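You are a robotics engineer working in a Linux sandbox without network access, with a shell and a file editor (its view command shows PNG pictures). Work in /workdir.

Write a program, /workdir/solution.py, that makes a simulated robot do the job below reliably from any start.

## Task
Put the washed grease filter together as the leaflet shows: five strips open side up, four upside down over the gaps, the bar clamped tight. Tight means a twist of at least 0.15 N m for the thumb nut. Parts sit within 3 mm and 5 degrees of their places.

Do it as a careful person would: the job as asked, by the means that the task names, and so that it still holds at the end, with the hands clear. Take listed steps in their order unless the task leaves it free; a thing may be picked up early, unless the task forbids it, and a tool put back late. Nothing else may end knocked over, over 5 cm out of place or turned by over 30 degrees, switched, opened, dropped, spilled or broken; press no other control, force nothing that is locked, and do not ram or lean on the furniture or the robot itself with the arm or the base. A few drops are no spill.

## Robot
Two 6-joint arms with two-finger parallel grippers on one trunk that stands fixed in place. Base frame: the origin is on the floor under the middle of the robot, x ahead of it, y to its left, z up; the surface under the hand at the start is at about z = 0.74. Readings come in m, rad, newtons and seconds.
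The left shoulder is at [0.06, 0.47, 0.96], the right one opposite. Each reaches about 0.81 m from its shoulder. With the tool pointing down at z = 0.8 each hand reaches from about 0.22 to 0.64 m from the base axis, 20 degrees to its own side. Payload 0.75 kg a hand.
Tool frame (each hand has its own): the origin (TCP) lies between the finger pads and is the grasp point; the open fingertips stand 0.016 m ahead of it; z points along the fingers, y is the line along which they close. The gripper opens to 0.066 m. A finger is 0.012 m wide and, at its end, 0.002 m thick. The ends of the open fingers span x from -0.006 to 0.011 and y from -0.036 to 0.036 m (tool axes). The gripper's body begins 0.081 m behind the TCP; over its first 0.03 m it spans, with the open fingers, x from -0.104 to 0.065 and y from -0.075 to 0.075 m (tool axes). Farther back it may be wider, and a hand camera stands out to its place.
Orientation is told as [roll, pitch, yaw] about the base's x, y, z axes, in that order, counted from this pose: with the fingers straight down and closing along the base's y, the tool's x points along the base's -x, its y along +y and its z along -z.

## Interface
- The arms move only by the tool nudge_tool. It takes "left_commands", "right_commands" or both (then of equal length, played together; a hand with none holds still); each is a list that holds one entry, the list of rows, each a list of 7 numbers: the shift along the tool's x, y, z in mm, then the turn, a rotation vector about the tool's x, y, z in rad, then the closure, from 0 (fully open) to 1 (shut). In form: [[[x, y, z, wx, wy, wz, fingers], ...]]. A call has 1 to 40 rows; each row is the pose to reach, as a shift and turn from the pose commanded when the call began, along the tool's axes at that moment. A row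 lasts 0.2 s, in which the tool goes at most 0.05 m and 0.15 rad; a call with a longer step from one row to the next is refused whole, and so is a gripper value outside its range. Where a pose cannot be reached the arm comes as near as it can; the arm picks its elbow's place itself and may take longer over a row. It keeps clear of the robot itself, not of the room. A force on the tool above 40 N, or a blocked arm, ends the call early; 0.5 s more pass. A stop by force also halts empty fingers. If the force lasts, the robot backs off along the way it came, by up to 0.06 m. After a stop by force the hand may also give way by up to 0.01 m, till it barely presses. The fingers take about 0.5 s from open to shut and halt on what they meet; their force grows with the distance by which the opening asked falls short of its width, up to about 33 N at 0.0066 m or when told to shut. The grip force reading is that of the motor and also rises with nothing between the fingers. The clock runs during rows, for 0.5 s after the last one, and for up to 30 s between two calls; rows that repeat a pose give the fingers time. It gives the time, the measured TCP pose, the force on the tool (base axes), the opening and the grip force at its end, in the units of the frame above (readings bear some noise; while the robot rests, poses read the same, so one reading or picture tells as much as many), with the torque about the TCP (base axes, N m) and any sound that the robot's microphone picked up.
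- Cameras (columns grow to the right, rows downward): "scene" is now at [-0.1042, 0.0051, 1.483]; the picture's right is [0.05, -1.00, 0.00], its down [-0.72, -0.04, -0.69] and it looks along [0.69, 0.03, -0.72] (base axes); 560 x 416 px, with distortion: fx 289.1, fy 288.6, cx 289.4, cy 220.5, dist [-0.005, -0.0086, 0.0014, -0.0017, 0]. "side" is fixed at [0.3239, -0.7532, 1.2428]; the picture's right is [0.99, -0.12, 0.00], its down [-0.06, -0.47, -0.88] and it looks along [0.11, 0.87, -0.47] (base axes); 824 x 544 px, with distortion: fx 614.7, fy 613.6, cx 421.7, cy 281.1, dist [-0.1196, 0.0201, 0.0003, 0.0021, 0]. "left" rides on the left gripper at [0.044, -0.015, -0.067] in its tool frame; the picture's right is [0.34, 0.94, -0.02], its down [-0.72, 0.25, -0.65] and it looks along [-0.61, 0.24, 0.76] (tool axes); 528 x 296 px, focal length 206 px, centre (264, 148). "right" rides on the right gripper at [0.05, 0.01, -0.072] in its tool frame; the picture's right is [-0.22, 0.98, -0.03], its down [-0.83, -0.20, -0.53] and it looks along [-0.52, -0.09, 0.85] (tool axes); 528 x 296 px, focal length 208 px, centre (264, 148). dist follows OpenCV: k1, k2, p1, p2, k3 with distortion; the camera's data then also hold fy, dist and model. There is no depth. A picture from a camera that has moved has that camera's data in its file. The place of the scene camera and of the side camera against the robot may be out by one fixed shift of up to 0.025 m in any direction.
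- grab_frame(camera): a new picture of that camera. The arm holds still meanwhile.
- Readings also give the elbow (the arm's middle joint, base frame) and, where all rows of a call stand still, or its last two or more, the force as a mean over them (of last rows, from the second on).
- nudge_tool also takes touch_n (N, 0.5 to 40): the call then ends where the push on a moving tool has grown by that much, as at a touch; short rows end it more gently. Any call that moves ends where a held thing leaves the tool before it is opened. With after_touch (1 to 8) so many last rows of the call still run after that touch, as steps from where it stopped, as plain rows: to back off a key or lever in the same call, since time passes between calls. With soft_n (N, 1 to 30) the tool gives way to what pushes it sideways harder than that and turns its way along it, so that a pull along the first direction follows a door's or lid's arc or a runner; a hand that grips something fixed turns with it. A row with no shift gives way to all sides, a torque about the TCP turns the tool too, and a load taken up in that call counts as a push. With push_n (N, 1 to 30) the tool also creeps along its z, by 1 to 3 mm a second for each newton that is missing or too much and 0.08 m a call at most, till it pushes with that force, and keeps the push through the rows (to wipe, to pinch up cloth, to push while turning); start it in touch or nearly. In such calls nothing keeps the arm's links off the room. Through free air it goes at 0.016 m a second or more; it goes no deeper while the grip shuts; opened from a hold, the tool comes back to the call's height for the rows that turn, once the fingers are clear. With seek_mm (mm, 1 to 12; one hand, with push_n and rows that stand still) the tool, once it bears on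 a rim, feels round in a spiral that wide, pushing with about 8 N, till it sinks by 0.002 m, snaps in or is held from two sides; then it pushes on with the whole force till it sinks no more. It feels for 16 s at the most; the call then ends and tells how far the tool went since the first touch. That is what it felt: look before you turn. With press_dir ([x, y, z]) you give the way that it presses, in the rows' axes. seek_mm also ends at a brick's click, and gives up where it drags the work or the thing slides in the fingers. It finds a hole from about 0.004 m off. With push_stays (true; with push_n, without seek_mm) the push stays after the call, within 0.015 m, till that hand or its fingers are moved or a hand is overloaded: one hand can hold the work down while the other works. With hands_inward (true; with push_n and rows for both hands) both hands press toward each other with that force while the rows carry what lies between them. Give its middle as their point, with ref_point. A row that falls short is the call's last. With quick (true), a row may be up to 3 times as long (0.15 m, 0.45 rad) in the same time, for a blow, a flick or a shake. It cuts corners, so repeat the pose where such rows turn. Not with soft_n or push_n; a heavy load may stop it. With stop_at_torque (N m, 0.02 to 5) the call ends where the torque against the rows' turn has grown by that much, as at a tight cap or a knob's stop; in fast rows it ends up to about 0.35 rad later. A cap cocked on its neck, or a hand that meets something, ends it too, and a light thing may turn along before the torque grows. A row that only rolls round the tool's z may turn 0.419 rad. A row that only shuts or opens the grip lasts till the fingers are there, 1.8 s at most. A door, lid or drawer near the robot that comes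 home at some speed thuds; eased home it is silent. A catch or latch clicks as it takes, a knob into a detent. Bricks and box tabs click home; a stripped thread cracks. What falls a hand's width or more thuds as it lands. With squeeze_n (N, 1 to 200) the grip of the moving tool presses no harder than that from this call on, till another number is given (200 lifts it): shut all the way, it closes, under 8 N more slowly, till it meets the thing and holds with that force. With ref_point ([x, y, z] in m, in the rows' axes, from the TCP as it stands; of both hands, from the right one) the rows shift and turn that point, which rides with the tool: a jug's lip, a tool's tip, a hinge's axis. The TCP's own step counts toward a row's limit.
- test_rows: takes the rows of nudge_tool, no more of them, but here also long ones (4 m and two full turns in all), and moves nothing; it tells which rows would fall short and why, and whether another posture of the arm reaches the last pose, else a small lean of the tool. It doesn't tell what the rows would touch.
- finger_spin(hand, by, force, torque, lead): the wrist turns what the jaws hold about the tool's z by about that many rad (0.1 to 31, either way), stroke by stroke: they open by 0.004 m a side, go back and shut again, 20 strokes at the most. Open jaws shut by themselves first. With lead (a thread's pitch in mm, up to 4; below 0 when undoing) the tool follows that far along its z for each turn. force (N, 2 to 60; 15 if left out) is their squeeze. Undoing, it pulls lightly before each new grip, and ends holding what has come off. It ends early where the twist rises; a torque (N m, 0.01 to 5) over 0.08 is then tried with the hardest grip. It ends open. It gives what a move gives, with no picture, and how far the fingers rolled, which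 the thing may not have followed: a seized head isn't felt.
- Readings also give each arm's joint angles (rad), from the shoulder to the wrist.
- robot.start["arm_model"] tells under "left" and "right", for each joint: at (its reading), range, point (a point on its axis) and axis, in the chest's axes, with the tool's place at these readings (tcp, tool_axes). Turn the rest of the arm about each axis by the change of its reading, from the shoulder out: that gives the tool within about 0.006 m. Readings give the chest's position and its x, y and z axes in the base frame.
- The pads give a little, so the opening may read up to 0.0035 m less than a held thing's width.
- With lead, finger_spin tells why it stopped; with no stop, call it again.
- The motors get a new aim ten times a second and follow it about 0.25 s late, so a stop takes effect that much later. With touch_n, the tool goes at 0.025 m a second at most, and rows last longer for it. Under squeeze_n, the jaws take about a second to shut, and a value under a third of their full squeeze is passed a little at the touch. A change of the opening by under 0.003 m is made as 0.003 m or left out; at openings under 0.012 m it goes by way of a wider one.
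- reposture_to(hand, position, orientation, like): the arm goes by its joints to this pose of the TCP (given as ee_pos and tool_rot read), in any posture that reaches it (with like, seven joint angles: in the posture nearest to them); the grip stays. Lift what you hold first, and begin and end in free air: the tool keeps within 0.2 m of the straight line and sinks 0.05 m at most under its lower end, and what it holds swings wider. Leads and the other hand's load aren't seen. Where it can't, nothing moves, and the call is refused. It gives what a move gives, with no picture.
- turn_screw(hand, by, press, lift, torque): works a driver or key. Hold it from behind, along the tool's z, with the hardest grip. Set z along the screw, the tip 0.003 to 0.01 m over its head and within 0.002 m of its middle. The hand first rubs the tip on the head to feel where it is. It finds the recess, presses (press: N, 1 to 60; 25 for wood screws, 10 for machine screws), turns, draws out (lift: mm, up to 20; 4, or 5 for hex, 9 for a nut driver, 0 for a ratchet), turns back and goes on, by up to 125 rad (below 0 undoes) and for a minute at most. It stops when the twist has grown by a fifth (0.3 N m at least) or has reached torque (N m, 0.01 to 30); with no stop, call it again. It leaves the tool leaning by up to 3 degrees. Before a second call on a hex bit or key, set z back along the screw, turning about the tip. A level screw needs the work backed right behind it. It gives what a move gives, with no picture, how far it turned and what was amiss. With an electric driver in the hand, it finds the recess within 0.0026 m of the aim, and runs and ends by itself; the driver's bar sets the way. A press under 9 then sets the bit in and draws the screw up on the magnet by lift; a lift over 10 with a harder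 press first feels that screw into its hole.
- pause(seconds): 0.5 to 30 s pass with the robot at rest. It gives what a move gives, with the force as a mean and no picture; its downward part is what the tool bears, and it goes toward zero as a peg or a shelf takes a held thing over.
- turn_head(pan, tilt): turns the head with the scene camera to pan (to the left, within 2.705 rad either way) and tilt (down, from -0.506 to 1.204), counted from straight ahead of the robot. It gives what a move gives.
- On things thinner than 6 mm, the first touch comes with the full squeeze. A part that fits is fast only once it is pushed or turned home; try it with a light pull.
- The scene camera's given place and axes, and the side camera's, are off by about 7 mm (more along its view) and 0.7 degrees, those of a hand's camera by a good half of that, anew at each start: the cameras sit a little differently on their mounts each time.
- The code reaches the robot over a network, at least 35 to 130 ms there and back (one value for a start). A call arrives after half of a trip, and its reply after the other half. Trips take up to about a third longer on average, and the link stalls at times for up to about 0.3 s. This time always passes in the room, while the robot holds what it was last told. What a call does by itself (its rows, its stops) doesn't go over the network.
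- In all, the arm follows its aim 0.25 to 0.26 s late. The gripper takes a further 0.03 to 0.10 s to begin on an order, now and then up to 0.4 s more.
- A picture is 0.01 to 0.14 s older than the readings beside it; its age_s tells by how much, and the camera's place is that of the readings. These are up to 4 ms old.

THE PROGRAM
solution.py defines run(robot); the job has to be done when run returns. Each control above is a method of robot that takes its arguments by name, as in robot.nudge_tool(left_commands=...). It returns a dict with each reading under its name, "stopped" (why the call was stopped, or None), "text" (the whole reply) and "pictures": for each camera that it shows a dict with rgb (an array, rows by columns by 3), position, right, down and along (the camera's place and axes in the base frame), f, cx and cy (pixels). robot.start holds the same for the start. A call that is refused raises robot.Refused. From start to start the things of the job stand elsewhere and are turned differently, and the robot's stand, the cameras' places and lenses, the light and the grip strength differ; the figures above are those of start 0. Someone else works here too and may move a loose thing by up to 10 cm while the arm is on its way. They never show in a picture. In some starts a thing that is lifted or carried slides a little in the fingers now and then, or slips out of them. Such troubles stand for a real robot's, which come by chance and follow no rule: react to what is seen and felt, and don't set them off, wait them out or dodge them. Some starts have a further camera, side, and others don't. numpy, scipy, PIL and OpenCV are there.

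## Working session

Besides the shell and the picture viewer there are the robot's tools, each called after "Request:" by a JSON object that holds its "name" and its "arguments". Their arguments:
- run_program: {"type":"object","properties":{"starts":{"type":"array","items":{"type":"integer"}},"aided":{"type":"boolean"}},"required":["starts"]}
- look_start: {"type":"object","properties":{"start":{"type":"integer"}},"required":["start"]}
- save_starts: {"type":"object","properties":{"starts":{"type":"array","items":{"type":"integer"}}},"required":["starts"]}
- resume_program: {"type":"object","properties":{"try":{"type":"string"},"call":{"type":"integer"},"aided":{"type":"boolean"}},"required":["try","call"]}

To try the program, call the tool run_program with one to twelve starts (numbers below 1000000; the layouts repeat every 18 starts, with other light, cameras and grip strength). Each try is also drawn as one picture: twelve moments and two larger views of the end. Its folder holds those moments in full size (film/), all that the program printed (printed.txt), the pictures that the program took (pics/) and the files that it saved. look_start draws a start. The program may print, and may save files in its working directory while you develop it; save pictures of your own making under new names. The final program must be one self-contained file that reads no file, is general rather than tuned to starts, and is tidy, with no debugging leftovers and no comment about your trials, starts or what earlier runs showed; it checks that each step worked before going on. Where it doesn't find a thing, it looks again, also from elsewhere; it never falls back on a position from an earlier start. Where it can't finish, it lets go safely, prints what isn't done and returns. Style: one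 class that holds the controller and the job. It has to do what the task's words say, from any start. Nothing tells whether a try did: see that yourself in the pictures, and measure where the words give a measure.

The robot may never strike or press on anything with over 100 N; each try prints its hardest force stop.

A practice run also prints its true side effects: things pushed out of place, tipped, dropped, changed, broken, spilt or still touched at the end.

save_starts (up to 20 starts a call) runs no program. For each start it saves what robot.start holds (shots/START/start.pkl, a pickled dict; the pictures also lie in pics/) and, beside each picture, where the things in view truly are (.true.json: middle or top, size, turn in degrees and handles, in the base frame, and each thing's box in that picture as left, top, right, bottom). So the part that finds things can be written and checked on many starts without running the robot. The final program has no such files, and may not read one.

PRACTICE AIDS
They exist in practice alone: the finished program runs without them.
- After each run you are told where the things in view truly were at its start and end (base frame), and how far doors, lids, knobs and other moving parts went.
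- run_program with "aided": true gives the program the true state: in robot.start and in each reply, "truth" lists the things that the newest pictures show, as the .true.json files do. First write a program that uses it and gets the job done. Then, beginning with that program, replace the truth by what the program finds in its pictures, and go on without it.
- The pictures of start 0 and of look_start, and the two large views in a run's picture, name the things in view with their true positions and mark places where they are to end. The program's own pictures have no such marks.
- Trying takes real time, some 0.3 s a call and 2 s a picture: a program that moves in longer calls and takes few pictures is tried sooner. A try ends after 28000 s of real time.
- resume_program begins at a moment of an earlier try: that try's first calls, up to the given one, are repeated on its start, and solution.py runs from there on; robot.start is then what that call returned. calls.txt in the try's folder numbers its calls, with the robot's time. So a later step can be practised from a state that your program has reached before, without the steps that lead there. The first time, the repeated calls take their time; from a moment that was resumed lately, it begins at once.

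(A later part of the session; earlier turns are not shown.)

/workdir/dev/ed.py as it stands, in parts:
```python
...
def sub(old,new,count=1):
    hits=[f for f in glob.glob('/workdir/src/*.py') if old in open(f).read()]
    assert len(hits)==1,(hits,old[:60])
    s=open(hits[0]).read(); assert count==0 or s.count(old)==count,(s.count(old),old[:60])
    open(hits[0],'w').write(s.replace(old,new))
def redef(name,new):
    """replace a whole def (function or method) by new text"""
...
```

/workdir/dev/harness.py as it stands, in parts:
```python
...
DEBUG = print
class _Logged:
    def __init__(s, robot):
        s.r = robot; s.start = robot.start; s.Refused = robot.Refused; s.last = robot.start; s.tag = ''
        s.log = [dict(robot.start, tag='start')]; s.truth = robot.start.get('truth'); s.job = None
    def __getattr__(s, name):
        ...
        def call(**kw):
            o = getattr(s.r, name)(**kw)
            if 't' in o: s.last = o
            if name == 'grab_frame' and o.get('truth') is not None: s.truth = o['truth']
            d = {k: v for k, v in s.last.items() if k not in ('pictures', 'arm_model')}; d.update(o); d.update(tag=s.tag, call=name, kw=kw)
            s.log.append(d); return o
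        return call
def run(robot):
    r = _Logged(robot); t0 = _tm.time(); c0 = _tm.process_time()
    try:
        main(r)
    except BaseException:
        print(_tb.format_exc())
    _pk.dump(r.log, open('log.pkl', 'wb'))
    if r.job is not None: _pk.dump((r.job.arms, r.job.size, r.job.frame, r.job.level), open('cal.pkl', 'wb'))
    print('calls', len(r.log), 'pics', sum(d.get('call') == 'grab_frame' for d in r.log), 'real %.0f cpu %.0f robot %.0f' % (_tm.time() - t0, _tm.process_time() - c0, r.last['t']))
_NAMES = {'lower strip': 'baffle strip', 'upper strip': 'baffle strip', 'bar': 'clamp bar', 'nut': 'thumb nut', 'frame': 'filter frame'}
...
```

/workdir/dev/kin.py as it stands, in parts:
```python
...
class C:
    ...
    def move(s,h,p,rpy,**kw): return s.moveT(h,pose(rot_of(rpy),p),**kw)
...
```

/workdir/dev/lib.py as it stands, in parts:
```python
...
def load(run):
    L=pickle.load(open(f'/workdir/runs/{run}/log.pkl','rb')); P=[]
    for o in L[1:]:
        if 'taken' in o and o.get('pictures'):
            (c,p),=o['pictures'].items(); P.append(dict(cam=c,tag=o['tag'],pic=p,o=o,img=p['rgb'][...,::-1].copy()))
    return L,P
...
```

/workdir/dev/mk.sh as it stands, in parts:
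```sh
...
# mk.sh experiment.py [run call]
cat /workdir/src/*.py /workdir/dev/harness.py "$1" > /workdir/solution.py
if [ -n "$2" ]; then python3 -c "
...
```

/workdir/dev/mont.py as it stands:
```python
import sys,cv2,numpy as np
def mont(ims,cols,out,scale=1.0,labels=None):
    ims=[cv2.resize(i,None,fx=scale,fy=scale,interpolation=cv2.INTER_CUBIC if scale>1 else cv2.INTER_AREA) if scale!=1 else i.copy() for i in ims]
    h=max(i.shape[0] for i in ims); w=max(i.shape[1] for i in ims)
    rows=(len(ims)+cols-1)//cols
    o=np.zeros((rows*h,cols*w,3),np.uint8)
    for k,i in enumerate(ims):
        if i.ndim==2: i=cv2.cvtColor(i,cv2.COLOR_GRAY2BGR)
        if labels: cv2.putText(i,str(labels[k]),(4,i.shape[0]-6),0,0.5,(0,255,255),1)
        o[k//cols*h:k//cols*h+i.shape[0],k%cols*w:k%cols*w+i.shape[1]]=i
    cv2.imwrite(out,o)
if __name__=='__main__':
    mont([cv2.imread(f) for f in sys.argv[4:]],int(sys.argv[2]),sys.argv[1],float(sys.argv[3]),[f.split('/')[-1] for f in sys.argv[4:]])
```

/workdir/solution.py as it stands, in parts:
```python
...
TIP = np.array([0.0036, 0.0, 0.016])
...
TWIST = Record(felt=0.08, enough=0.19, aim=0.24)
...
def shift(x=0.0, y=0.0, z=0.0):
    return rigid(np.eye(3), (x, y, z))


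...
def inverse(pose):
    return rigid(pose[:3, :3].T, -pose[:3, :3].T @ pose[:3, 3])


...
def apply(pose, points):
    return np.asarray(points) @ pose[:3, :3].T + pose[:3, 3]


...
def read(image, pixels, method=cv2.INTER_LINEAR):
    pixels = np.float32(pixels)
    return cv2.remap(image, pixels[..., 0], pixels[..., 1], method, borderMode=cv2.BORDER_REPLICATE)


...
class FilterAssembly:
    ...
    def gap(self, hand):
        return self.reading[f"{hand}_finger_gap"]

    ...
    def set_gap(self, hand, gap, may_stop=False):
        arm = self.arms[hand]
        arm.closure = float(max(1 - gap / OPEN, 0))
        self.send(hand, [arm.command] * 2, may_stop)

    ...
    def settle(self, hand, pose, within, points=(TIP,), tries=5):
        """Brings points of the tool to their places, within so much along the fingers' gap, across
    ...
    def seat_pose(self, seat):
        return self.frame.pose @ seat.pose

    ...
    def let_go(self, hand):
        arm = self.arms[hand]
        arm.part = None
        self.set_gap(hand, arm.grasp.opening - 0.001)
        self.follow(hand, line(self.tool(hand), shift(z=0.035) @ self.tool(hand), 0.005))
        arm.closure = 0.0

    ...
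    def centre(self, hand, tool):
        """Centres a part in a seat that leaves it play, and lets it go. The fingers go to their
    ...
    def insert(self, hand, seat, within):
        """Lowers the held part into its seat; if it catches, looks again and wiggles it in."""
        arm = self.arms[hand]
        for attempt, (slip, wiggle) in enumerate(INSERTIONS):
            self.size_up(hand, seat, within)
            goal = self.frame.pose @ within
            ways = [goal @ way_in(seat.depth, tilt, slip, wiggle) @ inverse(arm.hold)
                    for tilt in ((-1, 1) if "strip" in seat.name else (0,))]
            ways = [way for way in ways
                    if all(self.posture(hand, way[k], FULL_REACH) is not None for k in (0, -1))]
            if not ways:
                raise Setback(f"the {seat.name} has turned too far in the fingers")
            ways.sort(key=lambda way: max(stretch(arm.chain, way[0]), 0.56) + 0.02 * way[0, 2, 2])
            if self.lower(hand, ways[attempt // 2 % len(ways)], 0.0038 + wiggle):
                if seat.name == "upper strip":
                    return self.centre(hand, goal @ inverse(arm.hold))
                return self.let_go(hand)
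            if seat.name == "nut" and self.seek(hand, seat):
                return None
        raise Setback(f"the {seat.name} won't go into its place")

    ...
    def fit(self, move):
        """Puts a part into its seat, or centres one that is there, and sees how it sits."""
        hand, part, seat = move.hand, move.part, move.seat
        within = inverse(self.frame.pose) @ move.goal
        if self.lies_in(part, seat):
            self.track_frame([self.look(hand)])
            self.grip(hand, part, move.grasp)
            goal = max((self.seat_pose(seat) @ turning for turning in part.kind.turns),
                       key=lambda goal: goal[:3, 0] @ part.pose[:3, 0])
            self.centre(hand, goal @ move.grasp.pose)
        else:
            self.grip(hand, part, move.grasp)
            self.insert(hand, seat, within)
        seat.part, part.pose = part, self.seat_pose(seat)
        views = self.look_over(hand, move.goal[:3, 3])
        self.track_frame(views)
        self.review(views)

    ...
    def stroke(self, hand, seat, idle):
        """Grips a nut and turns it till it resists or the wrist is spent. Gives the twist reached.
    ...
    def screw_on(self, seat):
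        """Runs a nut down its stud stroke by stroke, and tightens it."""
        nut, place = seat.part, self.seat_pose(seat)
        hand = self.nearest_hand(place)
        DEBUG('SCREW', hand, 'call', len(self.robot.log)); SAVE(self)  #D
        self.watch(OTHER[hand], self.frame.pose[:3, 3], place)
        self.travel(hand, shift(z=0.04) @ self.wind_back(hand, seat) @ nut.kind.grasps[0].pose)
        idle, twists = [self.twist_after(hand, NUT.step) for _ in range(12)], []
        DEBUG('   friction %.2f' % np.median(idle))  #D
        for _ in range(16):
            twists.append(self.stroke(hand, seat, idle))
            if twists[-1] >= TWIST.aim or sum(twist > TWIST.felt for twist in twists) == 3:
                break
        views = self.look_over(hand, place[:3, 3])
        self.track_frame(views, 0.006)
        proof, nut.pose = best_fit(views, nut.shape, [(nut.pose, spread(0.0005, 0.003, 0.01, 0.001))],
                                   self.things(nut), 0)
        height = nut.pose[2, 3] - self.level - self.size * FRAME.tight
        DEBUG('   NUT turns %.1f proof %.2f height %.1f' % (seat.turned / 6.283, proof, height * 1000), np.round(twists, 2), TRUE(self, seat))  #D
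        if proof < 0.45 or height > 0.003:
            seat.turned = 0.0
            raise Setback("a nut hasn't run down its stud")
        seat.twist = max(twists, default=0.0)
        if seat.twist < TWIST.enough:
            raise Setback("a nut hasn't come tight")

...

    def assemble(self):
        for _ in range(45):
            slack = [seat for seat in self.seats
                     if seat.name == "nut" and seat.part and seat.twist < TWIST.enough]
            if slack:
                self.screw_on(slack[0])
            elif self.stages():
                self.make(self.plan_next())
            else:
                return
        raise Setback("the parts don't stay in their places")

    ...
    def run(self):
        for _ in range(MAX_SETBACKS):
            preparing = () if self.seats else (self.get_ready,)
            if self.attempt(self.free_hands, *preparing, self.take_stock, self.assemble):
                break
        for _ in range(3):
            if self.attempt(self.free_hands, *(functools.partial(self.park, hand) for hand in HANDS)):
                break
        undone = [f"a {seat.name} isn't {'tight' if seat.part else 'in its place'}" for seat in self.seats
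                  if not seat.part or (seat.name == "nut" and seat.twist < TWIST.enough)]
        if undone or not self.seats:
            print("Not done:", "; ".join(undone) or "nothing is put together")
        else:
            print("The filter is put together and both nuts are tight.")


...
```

```bash
cd /workdir; export OMP_NUM_THREADS=1; cat > dev/t8.py <<'E'
from lib import *
L,P=load('023_start26')
for i in range(214,221):
    o=L[i]; print(i,o['call'],o['left_ee_pos'],o['left_contact_force'],o['left_finger_gap'],o['left_grasp_force'],o['stopped'])
L,P=load('023_start21')
for i in range(925,984):
    o=L[i]
    if o['call']=='nudge_tool':
        h='left' if 'left_commands' in o['kw'] else 'right'
        print(i,(np.array(o[h+'_ee_pos'])*1000).round(1),o[h+'_joint angles'][6],o[h+'_contact_force'],o[h+'_wrist_torque'],o[h+'_finger_gap'])
E
cd dev; python3 t8.py; cd ..; for k in 7 19 21 22 24 26 28 31 32 34 36; do echo $k $(grep '   gap' runs/023_start$k/printed.txt | tail -1); grep -o "twists \[.*" runs/023_start$k/printed.txt | grep -v "0\.[0-9][0-9]"; done
```

```text
214 nudge_tool [0.4811, 0.1305, 0.8112] [1.0, -0.7, 3.3] 0.0336 0.0 None
215 nudge_tool [0.4799, 0.1327, 0.8074] [1.6, -1.3, 2.5] 0.0336 0.1 None
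216 nudge_tool [0.479, 0.1323, 0.7918] [2.0, -0.3, 2.6] 0.0336 0.0 None
217 nudge_tool [0.4791, 0.1325, 0.7921] [-1.6, 0.8, -0.9] 0.0336 4.4 stopped in row 1 (left hand): the force on the tool passed its limit at 40 N (the readings are from after the stop); the commanded pose is now the measured one
218 nudge_tool [0.4793, 0.1323, 0.7921] [2.6, -2.5, -0.5] 0.0409 0.1 None
219 nudge_tool [0.4751, 0.1352, 0.8293] [-0.2, -0.4, -4.4] 0.0409 0.2 None
220 reposture_to [0.4739, 0.1365, 0.8235] [-1.2, 0.9, 2.4] 0.0409 0.1 None
925 [453.4  48.4 805.3] 0.702 [-9.9, 10.8, 5.0] [-0.05, 0.05, 0.24] 0.0224
926 [454.2  47.7 805.2] 0.674 [-3.7, 4.4, 3.7] [0.0, 0.16, 0.24] 0.0226
927 [454.4  47.6 805.2] 0.653 [-0.6, 0.7, 4.5] [0.04, 0.14, 0.21] 0.0224
928 [454.7  47.4 805.2] 0.618 [-11.1, 10.6, 3.6] [0.0, -0.09, 0.21] 0.0224
929 [454.6  47.3 805.1] 0.6 [2.1, -1.8, 4.2] [0.04, 0.21, 0.17] 0.0224
930 [454.4  47.2 805.1] 0.572 [-10.4, 11.1, 4.1] [0.01, -0.13, 0.19] 0.0224
931 [454.7  47.  805. ] 0.548 [0.0, 0.0, 3.1] [0.02, 0.13, 0.18] 0.0224
932 [454.6  46.9 805. ] 0.522 [-9.7, 10.6, 4.1] [0.07, -0.18, 0.15] 0.0224
933 [454.7  46.8 805. ] 0.499 [1.3, 0.1, 3.8] [0.09, 0.16, 0.15] 0.0222
934 [454.8  46.8 804.7] 0.471 [-10.0, 11.4, 2.8] [0.0, -0.08, 0.14] 0.022
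935 [454.7  46.7 804.7] 0.447 [-4.7, 5.9, 3.6] [0.08, -0.02, 0.11] 0.022
936 [453.6  47.1 801.8] 0.445 [-7.6, 6.5, 1.1] [0.05, -0.07, 0.08] 0.033
937 [453.4  46.7 839.2] 0.442 [1.6, -1.3, -3.6] [0.01, -0.11, 0.08] 0.033
938 [448.   51.7 846.5] 2.52 [13.4, -12.7, -1.6] [0.05, 0.06, -0.08] 0.066
939 [447.2  52.  846.5] 2.747 [10.3, -10.8, -0.9] [0.01, -0.06, -0.06] 0.066
942 [447.2  51.6 821.5] 2.742 [-10.5, 11.4, 1.1] [0.11, 0.0, 0.08] 0.034
943 [446.7  52.7 819.3] 2.742 [-8.2, 8.3, 0.9] [-0.02, -0.12, -0.08] 0.034
944 [451.5  50.  824. ] 2.742 [-5.2, 6.0, -0.1] [-0.02, -0.13, -0.11] 0.034
945 [448.9  51.3 821.9] 2.737 [-4.8, 6.5, 1.4] [-0.1, 0.0, -0.06] 0.034
946 [449.   50.4 805.4] 2.738 [-2.5, 3.6, 1.9] [0.09, 0.09, -0.05] 0.034
947 [449.5  50.3 805.4] 2.738 [-6.8, 8.2, 1.4] [-0.11, -0.12, -0.09] 0.0222
948 [451.   48.6 805.5] 2.492 [-10.4, 11.2, 4.0] [0.09, 0.05, 0.23] 0.0226
949 [451.2  48.2 805.5] 2.464 [-4.8, 6.1, 4.7] [0.14, 0.19, 0.18] 0.0226
950 [451.5  47.5 805.5] 2.438 [-3.3, 3.6, 5.5] [0.17, 0.21, 0.18] 0.0224
951 [451.5  47.4 805.5] 2.421 [-11.3, 10.9, 2.5] [-0.07, 0.05, 0.29] 0.0224
952 [451.5  47.1 805.5] 2.395 [-11.4, 11.6, 2.0] [-0.08, -0.02, 0.26] 0.0224
953 [451.5  47.  805.3] 2.368 [-10.8, 11.3, 2.5] [-0.06, -0.03, 0.2] 0.0224
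954 [451.7  46.8 805.1] 2.339 [0.2, -0.2, 6.6] [-0.08, -0.03, 0.1] 0.0224
955 [451.5  46.7 805.1] 2.311 [-5.1, 4.5, 2.6] [0.03, 0.02, 0.21] 0.0224
956 [451.4  46.5 805.1] 2.292 [-4.7, 4.9, 2.7] [0.06, 0.15, 0.1] 0.022
957 [451.3  46.6 805.2] 2.265 [-6.3, 4.8, 1.5] [0.03, 0.0, 0.09] 0.0218
958 [451.2  46.3 805.2] 2.238 [-11.5, 10.3, 3.0] [-0.07, 0.0, 0.17] 0.0216
959 [451.2  46.4 805.2] 2.218 [-10.7, 10.5, 3.2] [-0.06, -0.06, 0.19] 0.0216
960 [451.2  46.6 805.2] 2.192 [-10.8, 11.2, 1.8] [-0.07, 0.07, 0.23] 0.0216
961 [451.3  46.8 803.9] 2.189 [-7.3, 7.5, 1.3] [0.01, 0.08, 0.06] 0.0328
962 [451.8  45.5 842.6] 2.187 [-0.5, 0.0, -4.5] [-0.08, -0.06, 0.08] 0.0328
963 [449.2  49.8 848.8] 2.745 [13.5, -13.6, -0.6] [0.12, 0.03, -0.07] 0.0656
966 [447.9  49.6 822.4] 2.754 [-8.3, 9.0, 1.1] [-0.07, -0.03, -0.01] 0.0336
967 [450.7  47.2 826.4] 2.751 [2.5, -2.1, 1.5] [0.09, 0.01, -0.08] 0.0336
968 [449.9  48.8 822.3] 2.752 [-2.8, 3.5, 1.2] [-0.06, -0.06, -0.12] 0.0336
969 [447.7  49.5 804. ] 2.752 [-3.7, 3.4, 2.1] [0.13, 0.04, 0.06] 0.0336
970 [448.3  49.7 803.7] 2.752 [2.1, -2.0, 2.7] [0.06, -0.14, 0.05] 0.0216
971 [449.7  48.6 803.9] 2.512 [-12.7, 12.6, 5.3] [-0.13, 0.02, 0.3] 0.0224
972 [449.9  48.3 803.9] 2.482 [-13.1, 11.7, 4.8] [-0.03, -0.06, 0.22] 0.0224
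973 [450.   47.9 803.6] 2.457 [-13.3, 12.5, 4.5] [-0.01, -0.12, 0.28] 0.0224
974 [450.6  47.2 803.9] 2.428 [1.1, -0.9, 6.3] [0.12, 0.21, 0.13] 0.0224
975 [450.6  47.  803.9] 2.403 [-6.4, 6.3, 4.4] [0.15, 0.09, 0.27] 0.0224
976 [450.7  46.9 803.9] 2.381 [-8.3, 6.7, 4.5] [0.06, 0.09, 0.24] 0.0224
977 [450.8  46.6 803.8] 2.351 [-0.9, 1.1, 4.9] [0.1, 0.16, 0.23] 0.0224
978 [451.   46.3 803.8] 2.33 [-0.2, -1.9, 5.3] [0.12, 0.12, 0.17] 0.0224
979 [451.1  46.1 803.5] 2.297 [5.8, -7.6, 7.4] [0.16, 0.11, 0.18] 0.0224
980 [451.   46.2 803.5] 2.279 [-6.8, 6.6, 3.4] [-0.11, -0.01, 0.23] 0.0224
981 [451.2  46.1 803.2] 2.25 [-6.7, 5.1, 5.5] [-0.12, 0.01, 0.22] 0.0224
982 [451.2  46.  803.1] 2.225 [6.9, -8.4, 6.9] [0.15, 0.16, 0.13] 0.0224
983 [451.1  46.1 803.1] 2.206 [-11.3, 9.3, 2.7] [-0.15, -0.01, 0.12] 0.0224
7 gap 22.4 of 24.1 32.9
twists [6 3 5] -1/10 0/11 2/7 6/11 3/11 2/8 3/6 5/4 0/7 6/8 z -1.1
twists [-1  5  6] 5/10 3/10 z -1.6
twists [10 18 15 18 17 18 27 22 18 27 27] z -1.6
twists [ 2  3 -3] 6/10 1/10 0/12 4/12 0/10 -2/11 2/10 7/13 2/12 z -1.3
twists [5 2 6] 8/11 0/9 6/11 4/9 1/11 8/12 0/10 z -1.6
twists [-2  0  0] 2/7 5/7 0/8 4/8 6/10 2/10 6/12 10/11   twists [3 2 0] 9/9   twists [0 8 5] 8/11 -4/10 z -1.5
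twists [18 24 20 25 32] z -0.8
19 gap 23.4 of 24.9 33.5
twists [2 5 3] 5/14 12/10   twists [12  9  5  6  6  6  6  6 10  3  8  3] z -0.8
twists [ 8 -2  0] -1/13 10/12   twists [0 3 7] 0/14 9/13   twists [9 0 6] 3/13 z -1.1
twists [7 5 0] 7/12 z -0.3
twists [ 3 -3 -1] 5/14 6/12 3/12 -1/14 5/13 9/15   twists [10 -1  5] 4/13 z -0.9
twists [ 7 -3  0] -5/13 11/12   twists [2 3 9] z -1.5
twists [35 27 31] z -0.5
twists [7 4 4] 5/5 -1/2 1/4 -1/4 0/4 3/4 -1/5 3/5 -2/4 1/3 2/-2 4/-1 -5/-1 3/1 1/-0 4/-2 3/-2 z -1.4
twists [-2 -3  0] 1/2 5/4 1/-1 z -0.5
twists [25 23 27] z -3.1
21 gap 22.0 of 23.1 20.1
twists [ 8 13 13 10 10  6  8  6  3  3  3  0] z -0.5
twists [ 6  6 18 15  9  0 10  0 -2  6  8 12] z 0.3
twists [11 17  2 16 13 12  6  6 12 11  2  0] z -1.7
twists [23 23 20 21 20 19 23  4  5  6  4  9] z -3.0
twists [18 19 15 16 16 19 14 13  8 14  8 15] z -2.0
twists [23 18 12 14 11 14 12  9 17 10 10  9] z -2.3
twists [1 4 3] -2/8 2/10 3/10 6/9 -4/9 2/10 10/10   twists [ 0  0 -2] 2/12 -3/13 -4/9 2/12 5/12 5/9 4/11 z -1.3
twists [-1 -1 -2] 4/10 -1/8 0/9 3/6 -1/3 5/1 z -2.9
twists [13 12 14 20 16 21 15 22 21 19 23 25] z -0.9
twists [18 16 18 14 16 13 11 10  0  2  8 -2] z -0.9
twists [15 17 11 17 13 13 19 17 14 12 14 11] z -2.2
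22 gap 23.4 of 25.2 32.8
twists [ 8 10  4] 5/8 7/6 2/8 0/11 3/7 4/12 4/11 5/12 7/11 1/10 z -2.3
twists [-1  5  6] 4/7 1/7 -4/7 5/11 5/12 6/12 3/12 6/11 8/11   twists [8 7 4] 2/12 4/12 4/13 -1/10 z -2.4
twists [4 3 7] 1/6 z -2.9
twists [-1 -3  4] 5/10 z -2.9
twists [15 18 29 19 26] z -2.9
twists [11 19 12 21 24 26 24] z -1.7
24 gap 22.7 of 24.2 33.1
twists [-3 -3  1] -3/9 1/11 0/10 2/12 4/12 8/9   twists [0 7 2] 1/11 z -2.6
twists [16 29 31] z -0.5
twists [ 0  3 -2] -4/4 -3/1 0/3 0/1 -4/0 z -2.7
twists [14 20 21 24 21 26 28] z -0.8
26 gap 22.0 of 23.1 32.8
twists [ 7 -2  7] -1/10 4/8 2/11 5/11 5/10 1/11 z -1.1
twists [21 15 27 25 28] z -0.0
twists [21 30 22] z -3.9
28 gap 24.1 of 25.5 32.9
twists [28 37 39] z 0.4
twists [22 23 24 28] z 0.0
31 gap 23.4 of 25.1 33.4
twists [6 6 0] -1/8 -1/10 9/12   twists [ 6  6 10] z -2.6
twists [3 6 6] 6/11 4/10 z -2.8
twists [3 6 6] z -2.8
twists [ 6  8 12 12 18 21 18 19 22 24 24 22] z -2.5
twists [47 40 41] z -1.2
twists [17 19 23 24 27] z -0.4
32 gap 24.1 of 25.9 33.0
twists [ 9 13 16 18 16 20 24 13 13 13  7 13] z -2.7
twists [18 21 29 35] z -1.3
twists [3 4 3] 0/10 3/11 2/10 5/9 7/11 z -3.3
twists [-3  0 -3] z -3.1
twists [25 21 25 30] z -2.1
34 gap 22.6 of 24.2 29.7
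twists [27 28 37] z -0.3
twists [0 5 1] z -3.5
twists [21 23 23 27] z -0.8
36 gap 22.8 of 23.5 19.5
twists [ 9  3 -1] 1/10 3/10 2/9 7/8 z -2.5
twists [15 19 21 25 23 24] z -1.4
twists [20 23 15 23 24 22 18 16 19 15 15 12] z -1.9
twists [19 21 23 21 12 20 10 11  8  6 15 12] z -4.8
twists [20 21 21 21 18 16 17 23 21 17 14  5] z -2.3
```

```bash
cd /workdir; ls runs | head -8; ls runs/001*/ runs/001*/pics runs/025_start16 runs/025_start16/film | head -70 | tr '\n' ' '; grep -rl "truly" runs/025_start16 runs/001* | head; cat src/c_job.py; df -h /workdir | tail -1
```

```text
002_start0
003_start0
003_start1
005_start0
005_start1
005_start10
005_start13
005_start2
runs/025_start16: calls.txt film film.png log.pkl pics printed.txt solution.py  runs/025_start16/film: 00_0s.png 01_28s.png 02_56s.png 03_84s.png 04_114s.png 05_147s.png 06_221s.png 07_310s.png 08_388s.png 09_486s.png 10_607s.png 11_742s.png runs/025_start16/solution.py
class Setback(Exception):
    """A step did not work out; the job looks again and goes on from what it finds."""


class FilterAssembly:
    def __init__(self, robot):
        self.robot, self.reading = robot, robot.start
        self.arms = {}
        for hand in HANDS:
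            read_pose = self.read_pose(hand)
            mount = inverse(read_pose) @ view_of(robot.start["pictures"][hand]).pose
            self.arms[hand] = Record(chain=chain_of(robot.start, hand), told_mount=mount, mount=mount,
                                     offsets=np.zeros(6), command=read_pose, closure=0.0,
                                     bias=np.zeros(6), lead=np.zeros(6), fingers=None,
                                     part=None, grasp=None, hold=None, refuge=None)
        self.size = self.level = self.frame = self.board = self.kinds = None
        self.parts, self.seats, self.phantoms, self.mishaps = [], [], [], []

    # ------------------------------------------------------------ readings

    def read_pose(self, hand):
        rotation = Rotation.from_euler("xyz", self.reading[f"{hand}_tool_rot"]).as_matrix()
        return rigid(rotation, self.reading[f"{hand}_ee_pos"]) @ DOWN

    def angles(self, hand, pose=None):
        near = np.array(self.reading[f"{hand}_joint angles"])[JOINTS]
        return backward(self.arms[hand].chain, self.read_pose(hand) if pose is None else pose, near)

    def tool(self, hand):
        """Where the tool truly is."""
        arm = self.arms[hand]
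        return forward(arm.chain, self.angles(hand) + arm.offsets)

    def nearest_hand(self, pose):
        return "left" if pose[1, 3] > 0 else "right"

    def gap(self, hand):
        return self.reading[f"{hand}_finger_gap"]

    def look(self, hand):
        """A new picture of a hand's camera, with the hands blanked out."""
        arm = self.arms[hand]
        view = view_of(self.robot.grab_frame(camera=hand)["pictures"][hand])
        view.hand, view.angles = hand, self.angles(hand, view.pose @ inverse(arm.told_mount))
        view.tool = forward(arm.chain, view.angles + arm.offsets)
        view.pose = view.tool @ arm.mount
        view.at = len(getattr(self.robot, 'log', ())) - 1  #D
        view.tools = {hand: view.tool, OTHER[hand]: self.tool(OTHER[hand])}
        blank_out(view, [apply(view.tool, hull) for hull in finger_hulls(self.gap(hand))])
        blank_out(view, [apply(self.tool(OTHER[hand]), hull)
                         for hull in finger_hulls(self.gap(OTHER[hand])) + body_hulls()])
        return view

    def look_with_both(self):
        return [self.look(hand) for hand in HANDS]

    # ------------------------------------------------------------ calibration

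    def calibrate_fingers(self, hand):
        arm, view = self.arms[hand], self.look(hand)
        view.pose, view.free[:] = arm.told_mount, 1
        fit = fit_fingers(view, self.gap(hand))
        if fit.score < 0.55:
            raise Setback(f"the {hand} camera doesn't show its fingers clearly")
        arm.mount = arm.fingers = inverse(fit.pose) @ arm.told_mount

    def spot_frame(self, view, level, sizes):
        """The best fit of the frame anywhere in one view, and its size."""
        plan = plan_view([view], ((0.15, 0.8), (-0.45, 0.55)), level + FRAME.top, 0.003)
        fits = [(search([view], frame_shape(size), shift(z=level) @ pose,
                        spread(0.01, 0.008, 0.01, 0.03), draws=500), size)
                for size in sizes for pose in rectangles(plan, size * FRAME.x, size * FRAME.y, 8)]
        return max(fits, key=lambda entry: entry[0].score * (entry[0].count > 90))

    def adjust(self, views, guess):
        """Fits joint offsets, camera mounts and the frame to its sightings; gives each view the
        spread within which it should show the frame."""
        scales = np.r_[np.tile(np.r_[0.02, 0.02, 0.02, 0.05, 0.04, 0.05, [0.0005] * 3, [0.005] * 3], 2),
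                       0.02, 0.02, 0.015, 0.02, 0.03]

        def assume(values):
            values = values * scales
            for arm, own in zip(self.arms.values(), values[:24].reshape(2, 12)):
                arm.offsets = own[:6]
                arm.mount = shift(*TIP) @ from_vector(own[6:]) @ shift(*-TIP) @ arm.fingers
            self.frame.pose = guess.pose @ shift(*values[24:27]) @ turn(z=values[27])
            self.size = guess.size + values[28]
            for view in views:
                arm = self.arms[view.hand]
                view.pose = forward(arm.chain, view.angles + arm.offsets) @ arm.mount
            poses = np.array([inverse(view.pose) @ self.frame.pose for view in views])
            poses[:, :3, 3] /= self.size
            return poses

        def misfits(values):
            rows = [values]
            for view, pose in zip(views, assume(values)):
                if view.sighting:
                    miss = view.sighting.weight @ to_vector(inverse(view.sighting.pose) @ pose)
                    view.misfit = norm(miss)
                    rows.append(miss * np.sqrt(np.log1p(miss @ miss / 16) * 16 / (miss @ miss)))
            return np.concatenate(rows)

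        result = least_squares(misfits, guess.values, ftol=1e-3, max_nfev=12)
        guess.values = result.x
        root = np.linalg.cholesky(np.linalg.inv(result.jac.T @ result.jac))
        varied = np.array([assume(result.x + 0.1 * column) for column in root.T])
        for k, (view, pose) in enumerate(zip(views, assume(result.x))):
            moves = 10 * np.array([to_vector(inverse(pose) @ other) for other in varied[:, k]]).T
            moves = np.c_[moves, 1.5 * self.play(view, self.frame.pose)]
            view.root = np.linalg.cholesky(moves @ moves.T)
        self.frame.shape = frame_shape(self.size)

    def play(self, view, pose):
        """How far what calibration leaves over may shift a pose seen in this view."""
        wrist = view.pose @ inverse(self.arms[view.hand].mount) @ shift(z=-WRIST)
        return adjoint(inverse(pose) @ wrist) @ spread(0.0004, 0.0004, 0.002, 0.003)

    def sight_frame(self, view, draws):
        fit = search([view], self.frame.shape, self.frame.pose, view.root, draws=draws)
        view.sighting, view.score = None, fit.score * (fit.count > 100)
        if view.score > 0.6:
            play = self.play(view, fit.pose)
            covariance = np.linalg.inv(fit.information + np.eye(6)) + play @ play.T
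            pose = inverse(view.pose) @ fit.pose
            pose[:3, 3] /= self.size
            view.sighting = Record(pose=pose, weight=np.linalg.inv(np.linalg.cholesky(covariance)))

    def calibrate(self, views):
        guess = Record(pose=self.frame.pose, size=self.size, values=np.zeros(29))
        for view in views:
            view.sighting = None
        for trusted, draws in ((1, 5000), (4, 2000), (None, 600), (None, 100)):
            self.adjust(views, guess)
            for view in views:
                self.sight_frame(view, draws)
            if draws == 5000: DEBUG(np.array([view.score for view in views]))  #D
            for hand in HANDS if trusted else ():
                own = sorted((view for view in views if view.hand == hand), key=lambda v: -v.score)
                for view in own[trusted:]:
                    view.sighting = None
        self.adjust(views, guess)
        for hand in HANDS:
            if sum(view.hand == hand and view.misfit < 6 for view in views if view.sighting) < 6:
                raise Setback(f"the {hand} camera's sightings of the frame don't agree")
        DEBUG('misfit', np.array([v.misfit if v.sighting else -1 for v in views]).round(1), 'size', self.size)  #D
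/dev/vda        252G  9.0G   73G  12% /ls: cannot access 'runs/001*/': No such file or directory
ls: cannot access 'runs/001*/pics': No such file or directory
grep: runs/001*: No such file or directory
```

```bash
cd /workdir; cp -r src /tmp/src_bak4; cat dev/ed.py; python3 - <<'E'
import sys; sys.path.insert(0,'dev')
from ed import *
redef('centre','''    def centre(self, hand, seat, tool):
        """Centres a strip in a seat that leaves it play, and lets it go. The fingers go to their
        place open and shut there, low on its walls so that they can't roll it over. Holding on,
        the arm would strain and spring aside afterwards."""
        arm = self.arms[hand]
        arm.part = None
        self.set_gap(hand, arm.grasp.opening)
        height = apply(tool, TIP)[2] - self.seat_pose(seat)[2, 3]
        self.settle(hand, shift(z=0.003 - height) @ tool, (0.004, 0.0005, 0.003))
        self.set_gap(hand, 0)
        DEBUG('   shut %.1f of %.1f' % (self.gap(hand) * 1000, arm.grasp.width * 1000), self.reading[hand + '_contact_force'])  #D
        self.let_go(hand)
''')
sub("self.centre(hand, goal @ inverse(arm.hold))","self.centre(hand, seat, goal @ inverse(arm.hold))")
sub("self.centre(hand, goal @ move.grasp.pose)","self.centre(hand, seat, goal @ move.grasp.pose)")
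sub('''        for _ in range(16):
            twists.append(self.stroke(hand, seat, idle))
            if twists[-1] >= TWIST.aim or sum(twist > TWIST.felt for twist in twists) == 3:
                break
''','''        for _ in range(18):
            twists.append(self.stroke(hand, seat, idle))
            pulls = sum(twist > TWIST.felt for twist in twists)
            if max(twists) >= (TWIST.aim if pulls < 3 else TWIST.enough) or pulls == 8:
                break
''')
sub('''        undone = [f"a {seat.name} isn't {'tight' if seat.part else 'in its place'}" for seat in self.seats
                  if not seat.part or (seat.name == "nut" and seat.twist < TWIST.enough)]
''','''        undone = [f"one {seat.name} isn't in its place" for seat in self.seats if not seat.part]
        undone += ["one nut isn't tight"] * len(self.slack_nuts())
''')
sub('''            slack = [seat for seat in self.seats
                     if seat.name == "nut" and seat.part and seat.twist < TWIST.enough]
            if slack:
''','''            if slack := self.slack_nuts():
''')
sub('''    def assemble(self):''','''    def slack_nuts(self):
        return [seat for seat in self.seats
                if seat.name == "nut" and seat.part and seat.twist < TWIST.enough]

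    def assemble(self):''')
s=open('dev/harness.py').read()
s=s.replace("s.log = [dict(robot.start, tag='start')];","s.file = open('log.pkl', 'wb'); _pk.dump(dict(robot.start, tag='start'), s.file); s.log = [0];")
s=s.replace("s.log.append(d); return o","_pk.dump(d, s.file); s.file.flush(); s.log.append(0); return o")
s=s.replace("    _pk.dump(r.log, open('log.pkl', 'wb'))\n","")
s=s.replace("'pics', sum(d.get('call') == 'grab_frame' for d in r.log), ","'rss', __import__('resource').getrusage(0).ru_maxrss // 1000, ")
open('dev/harness.py','w').write(s)
s=open('dev/lib.py').read()
s=s.replace("L=pickle.load(open(f'/workdir/runs/{run}/log.pkl','rb')); P=[]","""f=open(f'/workdir/runs/{run}/log.pkl','rb'); L=pickle.load(f); P=[]
    if isinstance(L,dict):
        L=[L]
        while f.peek(1): L.append(pickle.load(f))""")
open('dev/lib.py','w').write(s)
E
cat > dev/final.sh <<'E'
#!/bin/bash
cd /workdir
{ for f in src/*.py; do grep -v '#D$' $f; done; printf '\n\ndef run(robot):\n    FilterAssembly(robot).run()\n'; } > solution.py
python3 -m py_compile solution.py && rm -rf __pycache__; wc -l solution.py
E
chmod +x dev/final.sh; dev/final.sh; awk 'length>100{print FNR": "$0}' solution.py; python3 -m pyflakes --version; python3 -m pycodestyle --version
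```

```text
import glob
def sub(old,new,count=1):
    hits=[f for f in glob.glob('/workdir/src/*.py') if old in open(f).read()]
    assert len(hits)==1,(hits,old[:60])
    s=open(hits[0]).read(); assert count==0 or s.count(old)==count,(s.count(old),old[:60])
    open(hits[0],'w').write(s.replace(old,new))
def redef(name,new):
    """replace a whole def (function or method) by new text"""
    import re
    for f in glob.glob('/workdir/src/*.py'):
        s=open(f).read(); m=re.search(r'^( *)def %s\('%name,s,re.M)
        if m:
            lines=s[m.start():].split('\n'); n=1; last=1
            while n<len(lines) and (not lines[n].strip() or len(lines[n])-len(lines[n].lstrip())>len(m.group(1))):
                n+=1
                if lines[n-1].strip(): last=n
            rest='\n'.join(lines[last:])
            new=new.strip('\n')
            open(f,'w').write(s[:m.start()]+(new+'\n'+rest if new else rest.lstrip('\n'))); return
    raise KeyError(name)
1964 solution.py
241:     return Record(edges=edges, solids=size * np.reshape(solids, (-1, 2, 3)), blocks=size * np.array(blocks),
270:     return shape_of(edges + box_edges(box((-f.x, f.x), (-f.y, f.y), (0, f.top))), solids, size, rods)
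302:     edges = ring(0, NUT.hub, NUT.r, 20) + ring(0, NUT.top, NUT.r, 20) + ring(0, NUT.top, NUT.hole_r, 8)
318:             for x, z in ((16, -24), (27, -40), (29, -46), (27, -54), (24, -64), (-30, -64), (-26, -46))]
361:     return np.min([np.max([np.abs(x - (a + b) / 2) - (b - a) / 2 for x, a, b in zip(local, *solid)], 0)
417:     by_grip = grasps_at([(size * x, 0, size * BAR.grip_top, 3000 * x * x) for x in np.arange(-2, 3) * 0.01],
426:                          hands=np.array([apply(g.approach, hand_points(g.opening)) for g in grasps]))
456:     return [Record(name=name, pose=shift(size * x, 0, size * z) @ turn(z=np.pi / 2 * ("strip" in name)),
584:     profile = np.mean([read(view.lab, line + k * along, cv2.INTER_CUBIC) for k in (-1.5, 0, 1.5)], 0)
590:     return offsets, peak ** 2 / (peak ** 2 + 4) * np.sqrt(peak / (peak.max(1, keepdims=True) + 1e-6))
652:     proof = np.exp(np.average(np.log((totals + 0.5) / (counts + 1)), weights=counts / (counts + 12)))
653:     return proof * min(0.4 + darkness(views, apply(pose, shape.dark)), 1) if len(shape.dark) else proof
706:             score += (field[..., 0] * wanted[:, 0] + field[..., 1] * wanted[:, 1]).clip(min=0).sum(1)
769:     return Record(field=field / (total + 0.1), colour=np.float32(colour / (total[..., None] + 1e-9)),
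798:     strength = np.outer(steps.clip(min=0), -steps) * (np.abs((rows - rows[:, None]) / spacing - 1) < 0.06)
852:             self.arms[hand] = Record(chain=chain_of(robot.start, hand), told_mount=mount, mount=mount,
917:         scales = np.r_[np.tile(np.r_[0.02, 0.02, 0.02, 0.05, 0.04, 0.05, [0.0005] * 3, [0.005] * 3], 2),
1074:         return angles if body_clearance(placed([pose, as_read], hand_points(OPEN))).min() > 0 else None
1096:         count = int(max(norm((goal - start)[:3, 3]) / 0.028, np.hypot(swing, norm(lean)) / 0.12)) + 2
1143:         """Puts a hand where its camera sees target, well away from where the other is and will be."""
1195:         for pan, tilt, hand in ((0.1, 0.9, None), (-0.1, 1.0, None), (0, 0.9, "left"), (0, 0.9, "right")):
1198:                 self.reposture(hand, self.vantage(hand, np.array([0.47, 0.05, level]), (-0.12, 0, 0.42), 0))
1217:             views += self.tour(hand, [(pose[:3, 3] + (0, side * aside, 0.02), (x, side * y, z), side * yaw)
1228:         fit = search(views, frame.shape, frame.pose, spread(doubt, 0.0005, 0.002, 5 * doubt), others)
1303:             sides = best_pair(warp(line_evidence(plan, angle)), warp(unlike), 2 * BOARD.y / plan.cell)
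1320:                 plan = plan_view(views, WORK_AREA, self.level + lift + (0.1 if name == "bar" else 0.85) * top)
1335:         """Less than one for a strip seen the wrong way up, or a part where one was sought in vain."""
1337:             name == part.kind.name and norm(place - middle(part)) < 0.008 for name, place in self.phantoms)
1340:         """Whether a part would lie on something with both its halves, and not be sunk in the ground."""
1359:         return thing.shape.blocks if thing.kind.name in ("frame", "bar") else thing.shape.bounds[None]
1370:             views += self.tour(hand, [(np.array([x, side * y, self.level]), (ahead, 0, 0.3), side * yaw)
1396:             again.proof *= self.plausibility(views, again) * (1.08 if len(found) < len(before) else 1)
1434:             costs += COST.mishap * np.exp(-(norm(apply(part.pose, kind.wrists) - wrist) / 0.02) ** 2)
1445:             inward = np.array([grasp.pose[1, 3] for grasp in kind.grasps]) * np.sign(seat.pose[0, 3])
1459:             ends = [self.posture(hand, pose) for pose in (part.pose @ grasp.approach, end @ grasp.pose)]
1485:         """Poses on the board in which a part would lie clear of these things, and a cost for each."""
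1493:         room = np.min([ground_gap(points, thing) for thing in things] + [np.ones(len(spots))], axis=0)
1494:         fine = (room > 0.012) & (overhang < 0.2 * kind.shape.bounds[1, 0]) & (spots[:, 0, 3] > DECK.front + 0.1)
1501:         onward = np.min([self.place_costs(kind, self.seat_pose(seat), seat) for seat in seats], (0, 2))
1502:         costs += np.where(self.reaches(kind, spots), (onward + kind.costs)[:, None], np.inf).min((0, 2))
1516:         total, moved = np.zeros(len(frames)), [Record(pose=pose, shape=self.frame.shape) for pose in frames]
1522:             shared = np.where(self.reaches(kind, spots), kind.costs, np.inf).min(2).max(0) < COST.easy
1524:             relay = [COST.relay if (ground_gap(points, other) > 0.02).any() else np.inf for other in moved]
1543:         steps = np.array(list(itertools.product(np.arange(-14, 15) * 0.02, np.arange(-4, 5) * 0.02)))
1552:         costs[(overhang > max(0.01, overhang[norm(steps).argmin()])) | (norm(steps) < 0.03)] = np.inf
1557:             ground_gap(points, swept) < min(0.01, ground_gap(points, frame) - 0.003) for swept in sweep)]
1617:         aside = part.pose[:3, 1] * np.sign(part.pose[:3, 1] @ (self.arms[hand].chain.points[1] - was))
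1618:         views = self.tour(hand, [(was, 0.09 * aside + (0, 0, 0.18), np.arctan2(-aside[1], -aside[0]))])
1774:         views = self.tour(hand, [(target, (-0.12, 0.0, 0.2), 0.0), (target, (-0.03, 0.13 * side, 0.21), 0.0)])
1845:         """Turns the fingertips on clockwise. Gives the torque against that, with the wrist's friction."""
1851:         arm, sunk = self.arms[hand], min(seat.turned / (2 * np.pi) * NUT.lead, FRAME.thread - FRAME.tight)
1898:         proof, nut.pose = best_fit(views, nut.shape, [(nut.pose, spread(0.0005, 0.003, 0.01, 0.001))],
1953:             if self.attempt(self.free_hands, *(functools.partial(self.park, hand) for hand in HANDS)):
python3.13: No module named pyflakes
python3.13: No module named pycodestyle
```

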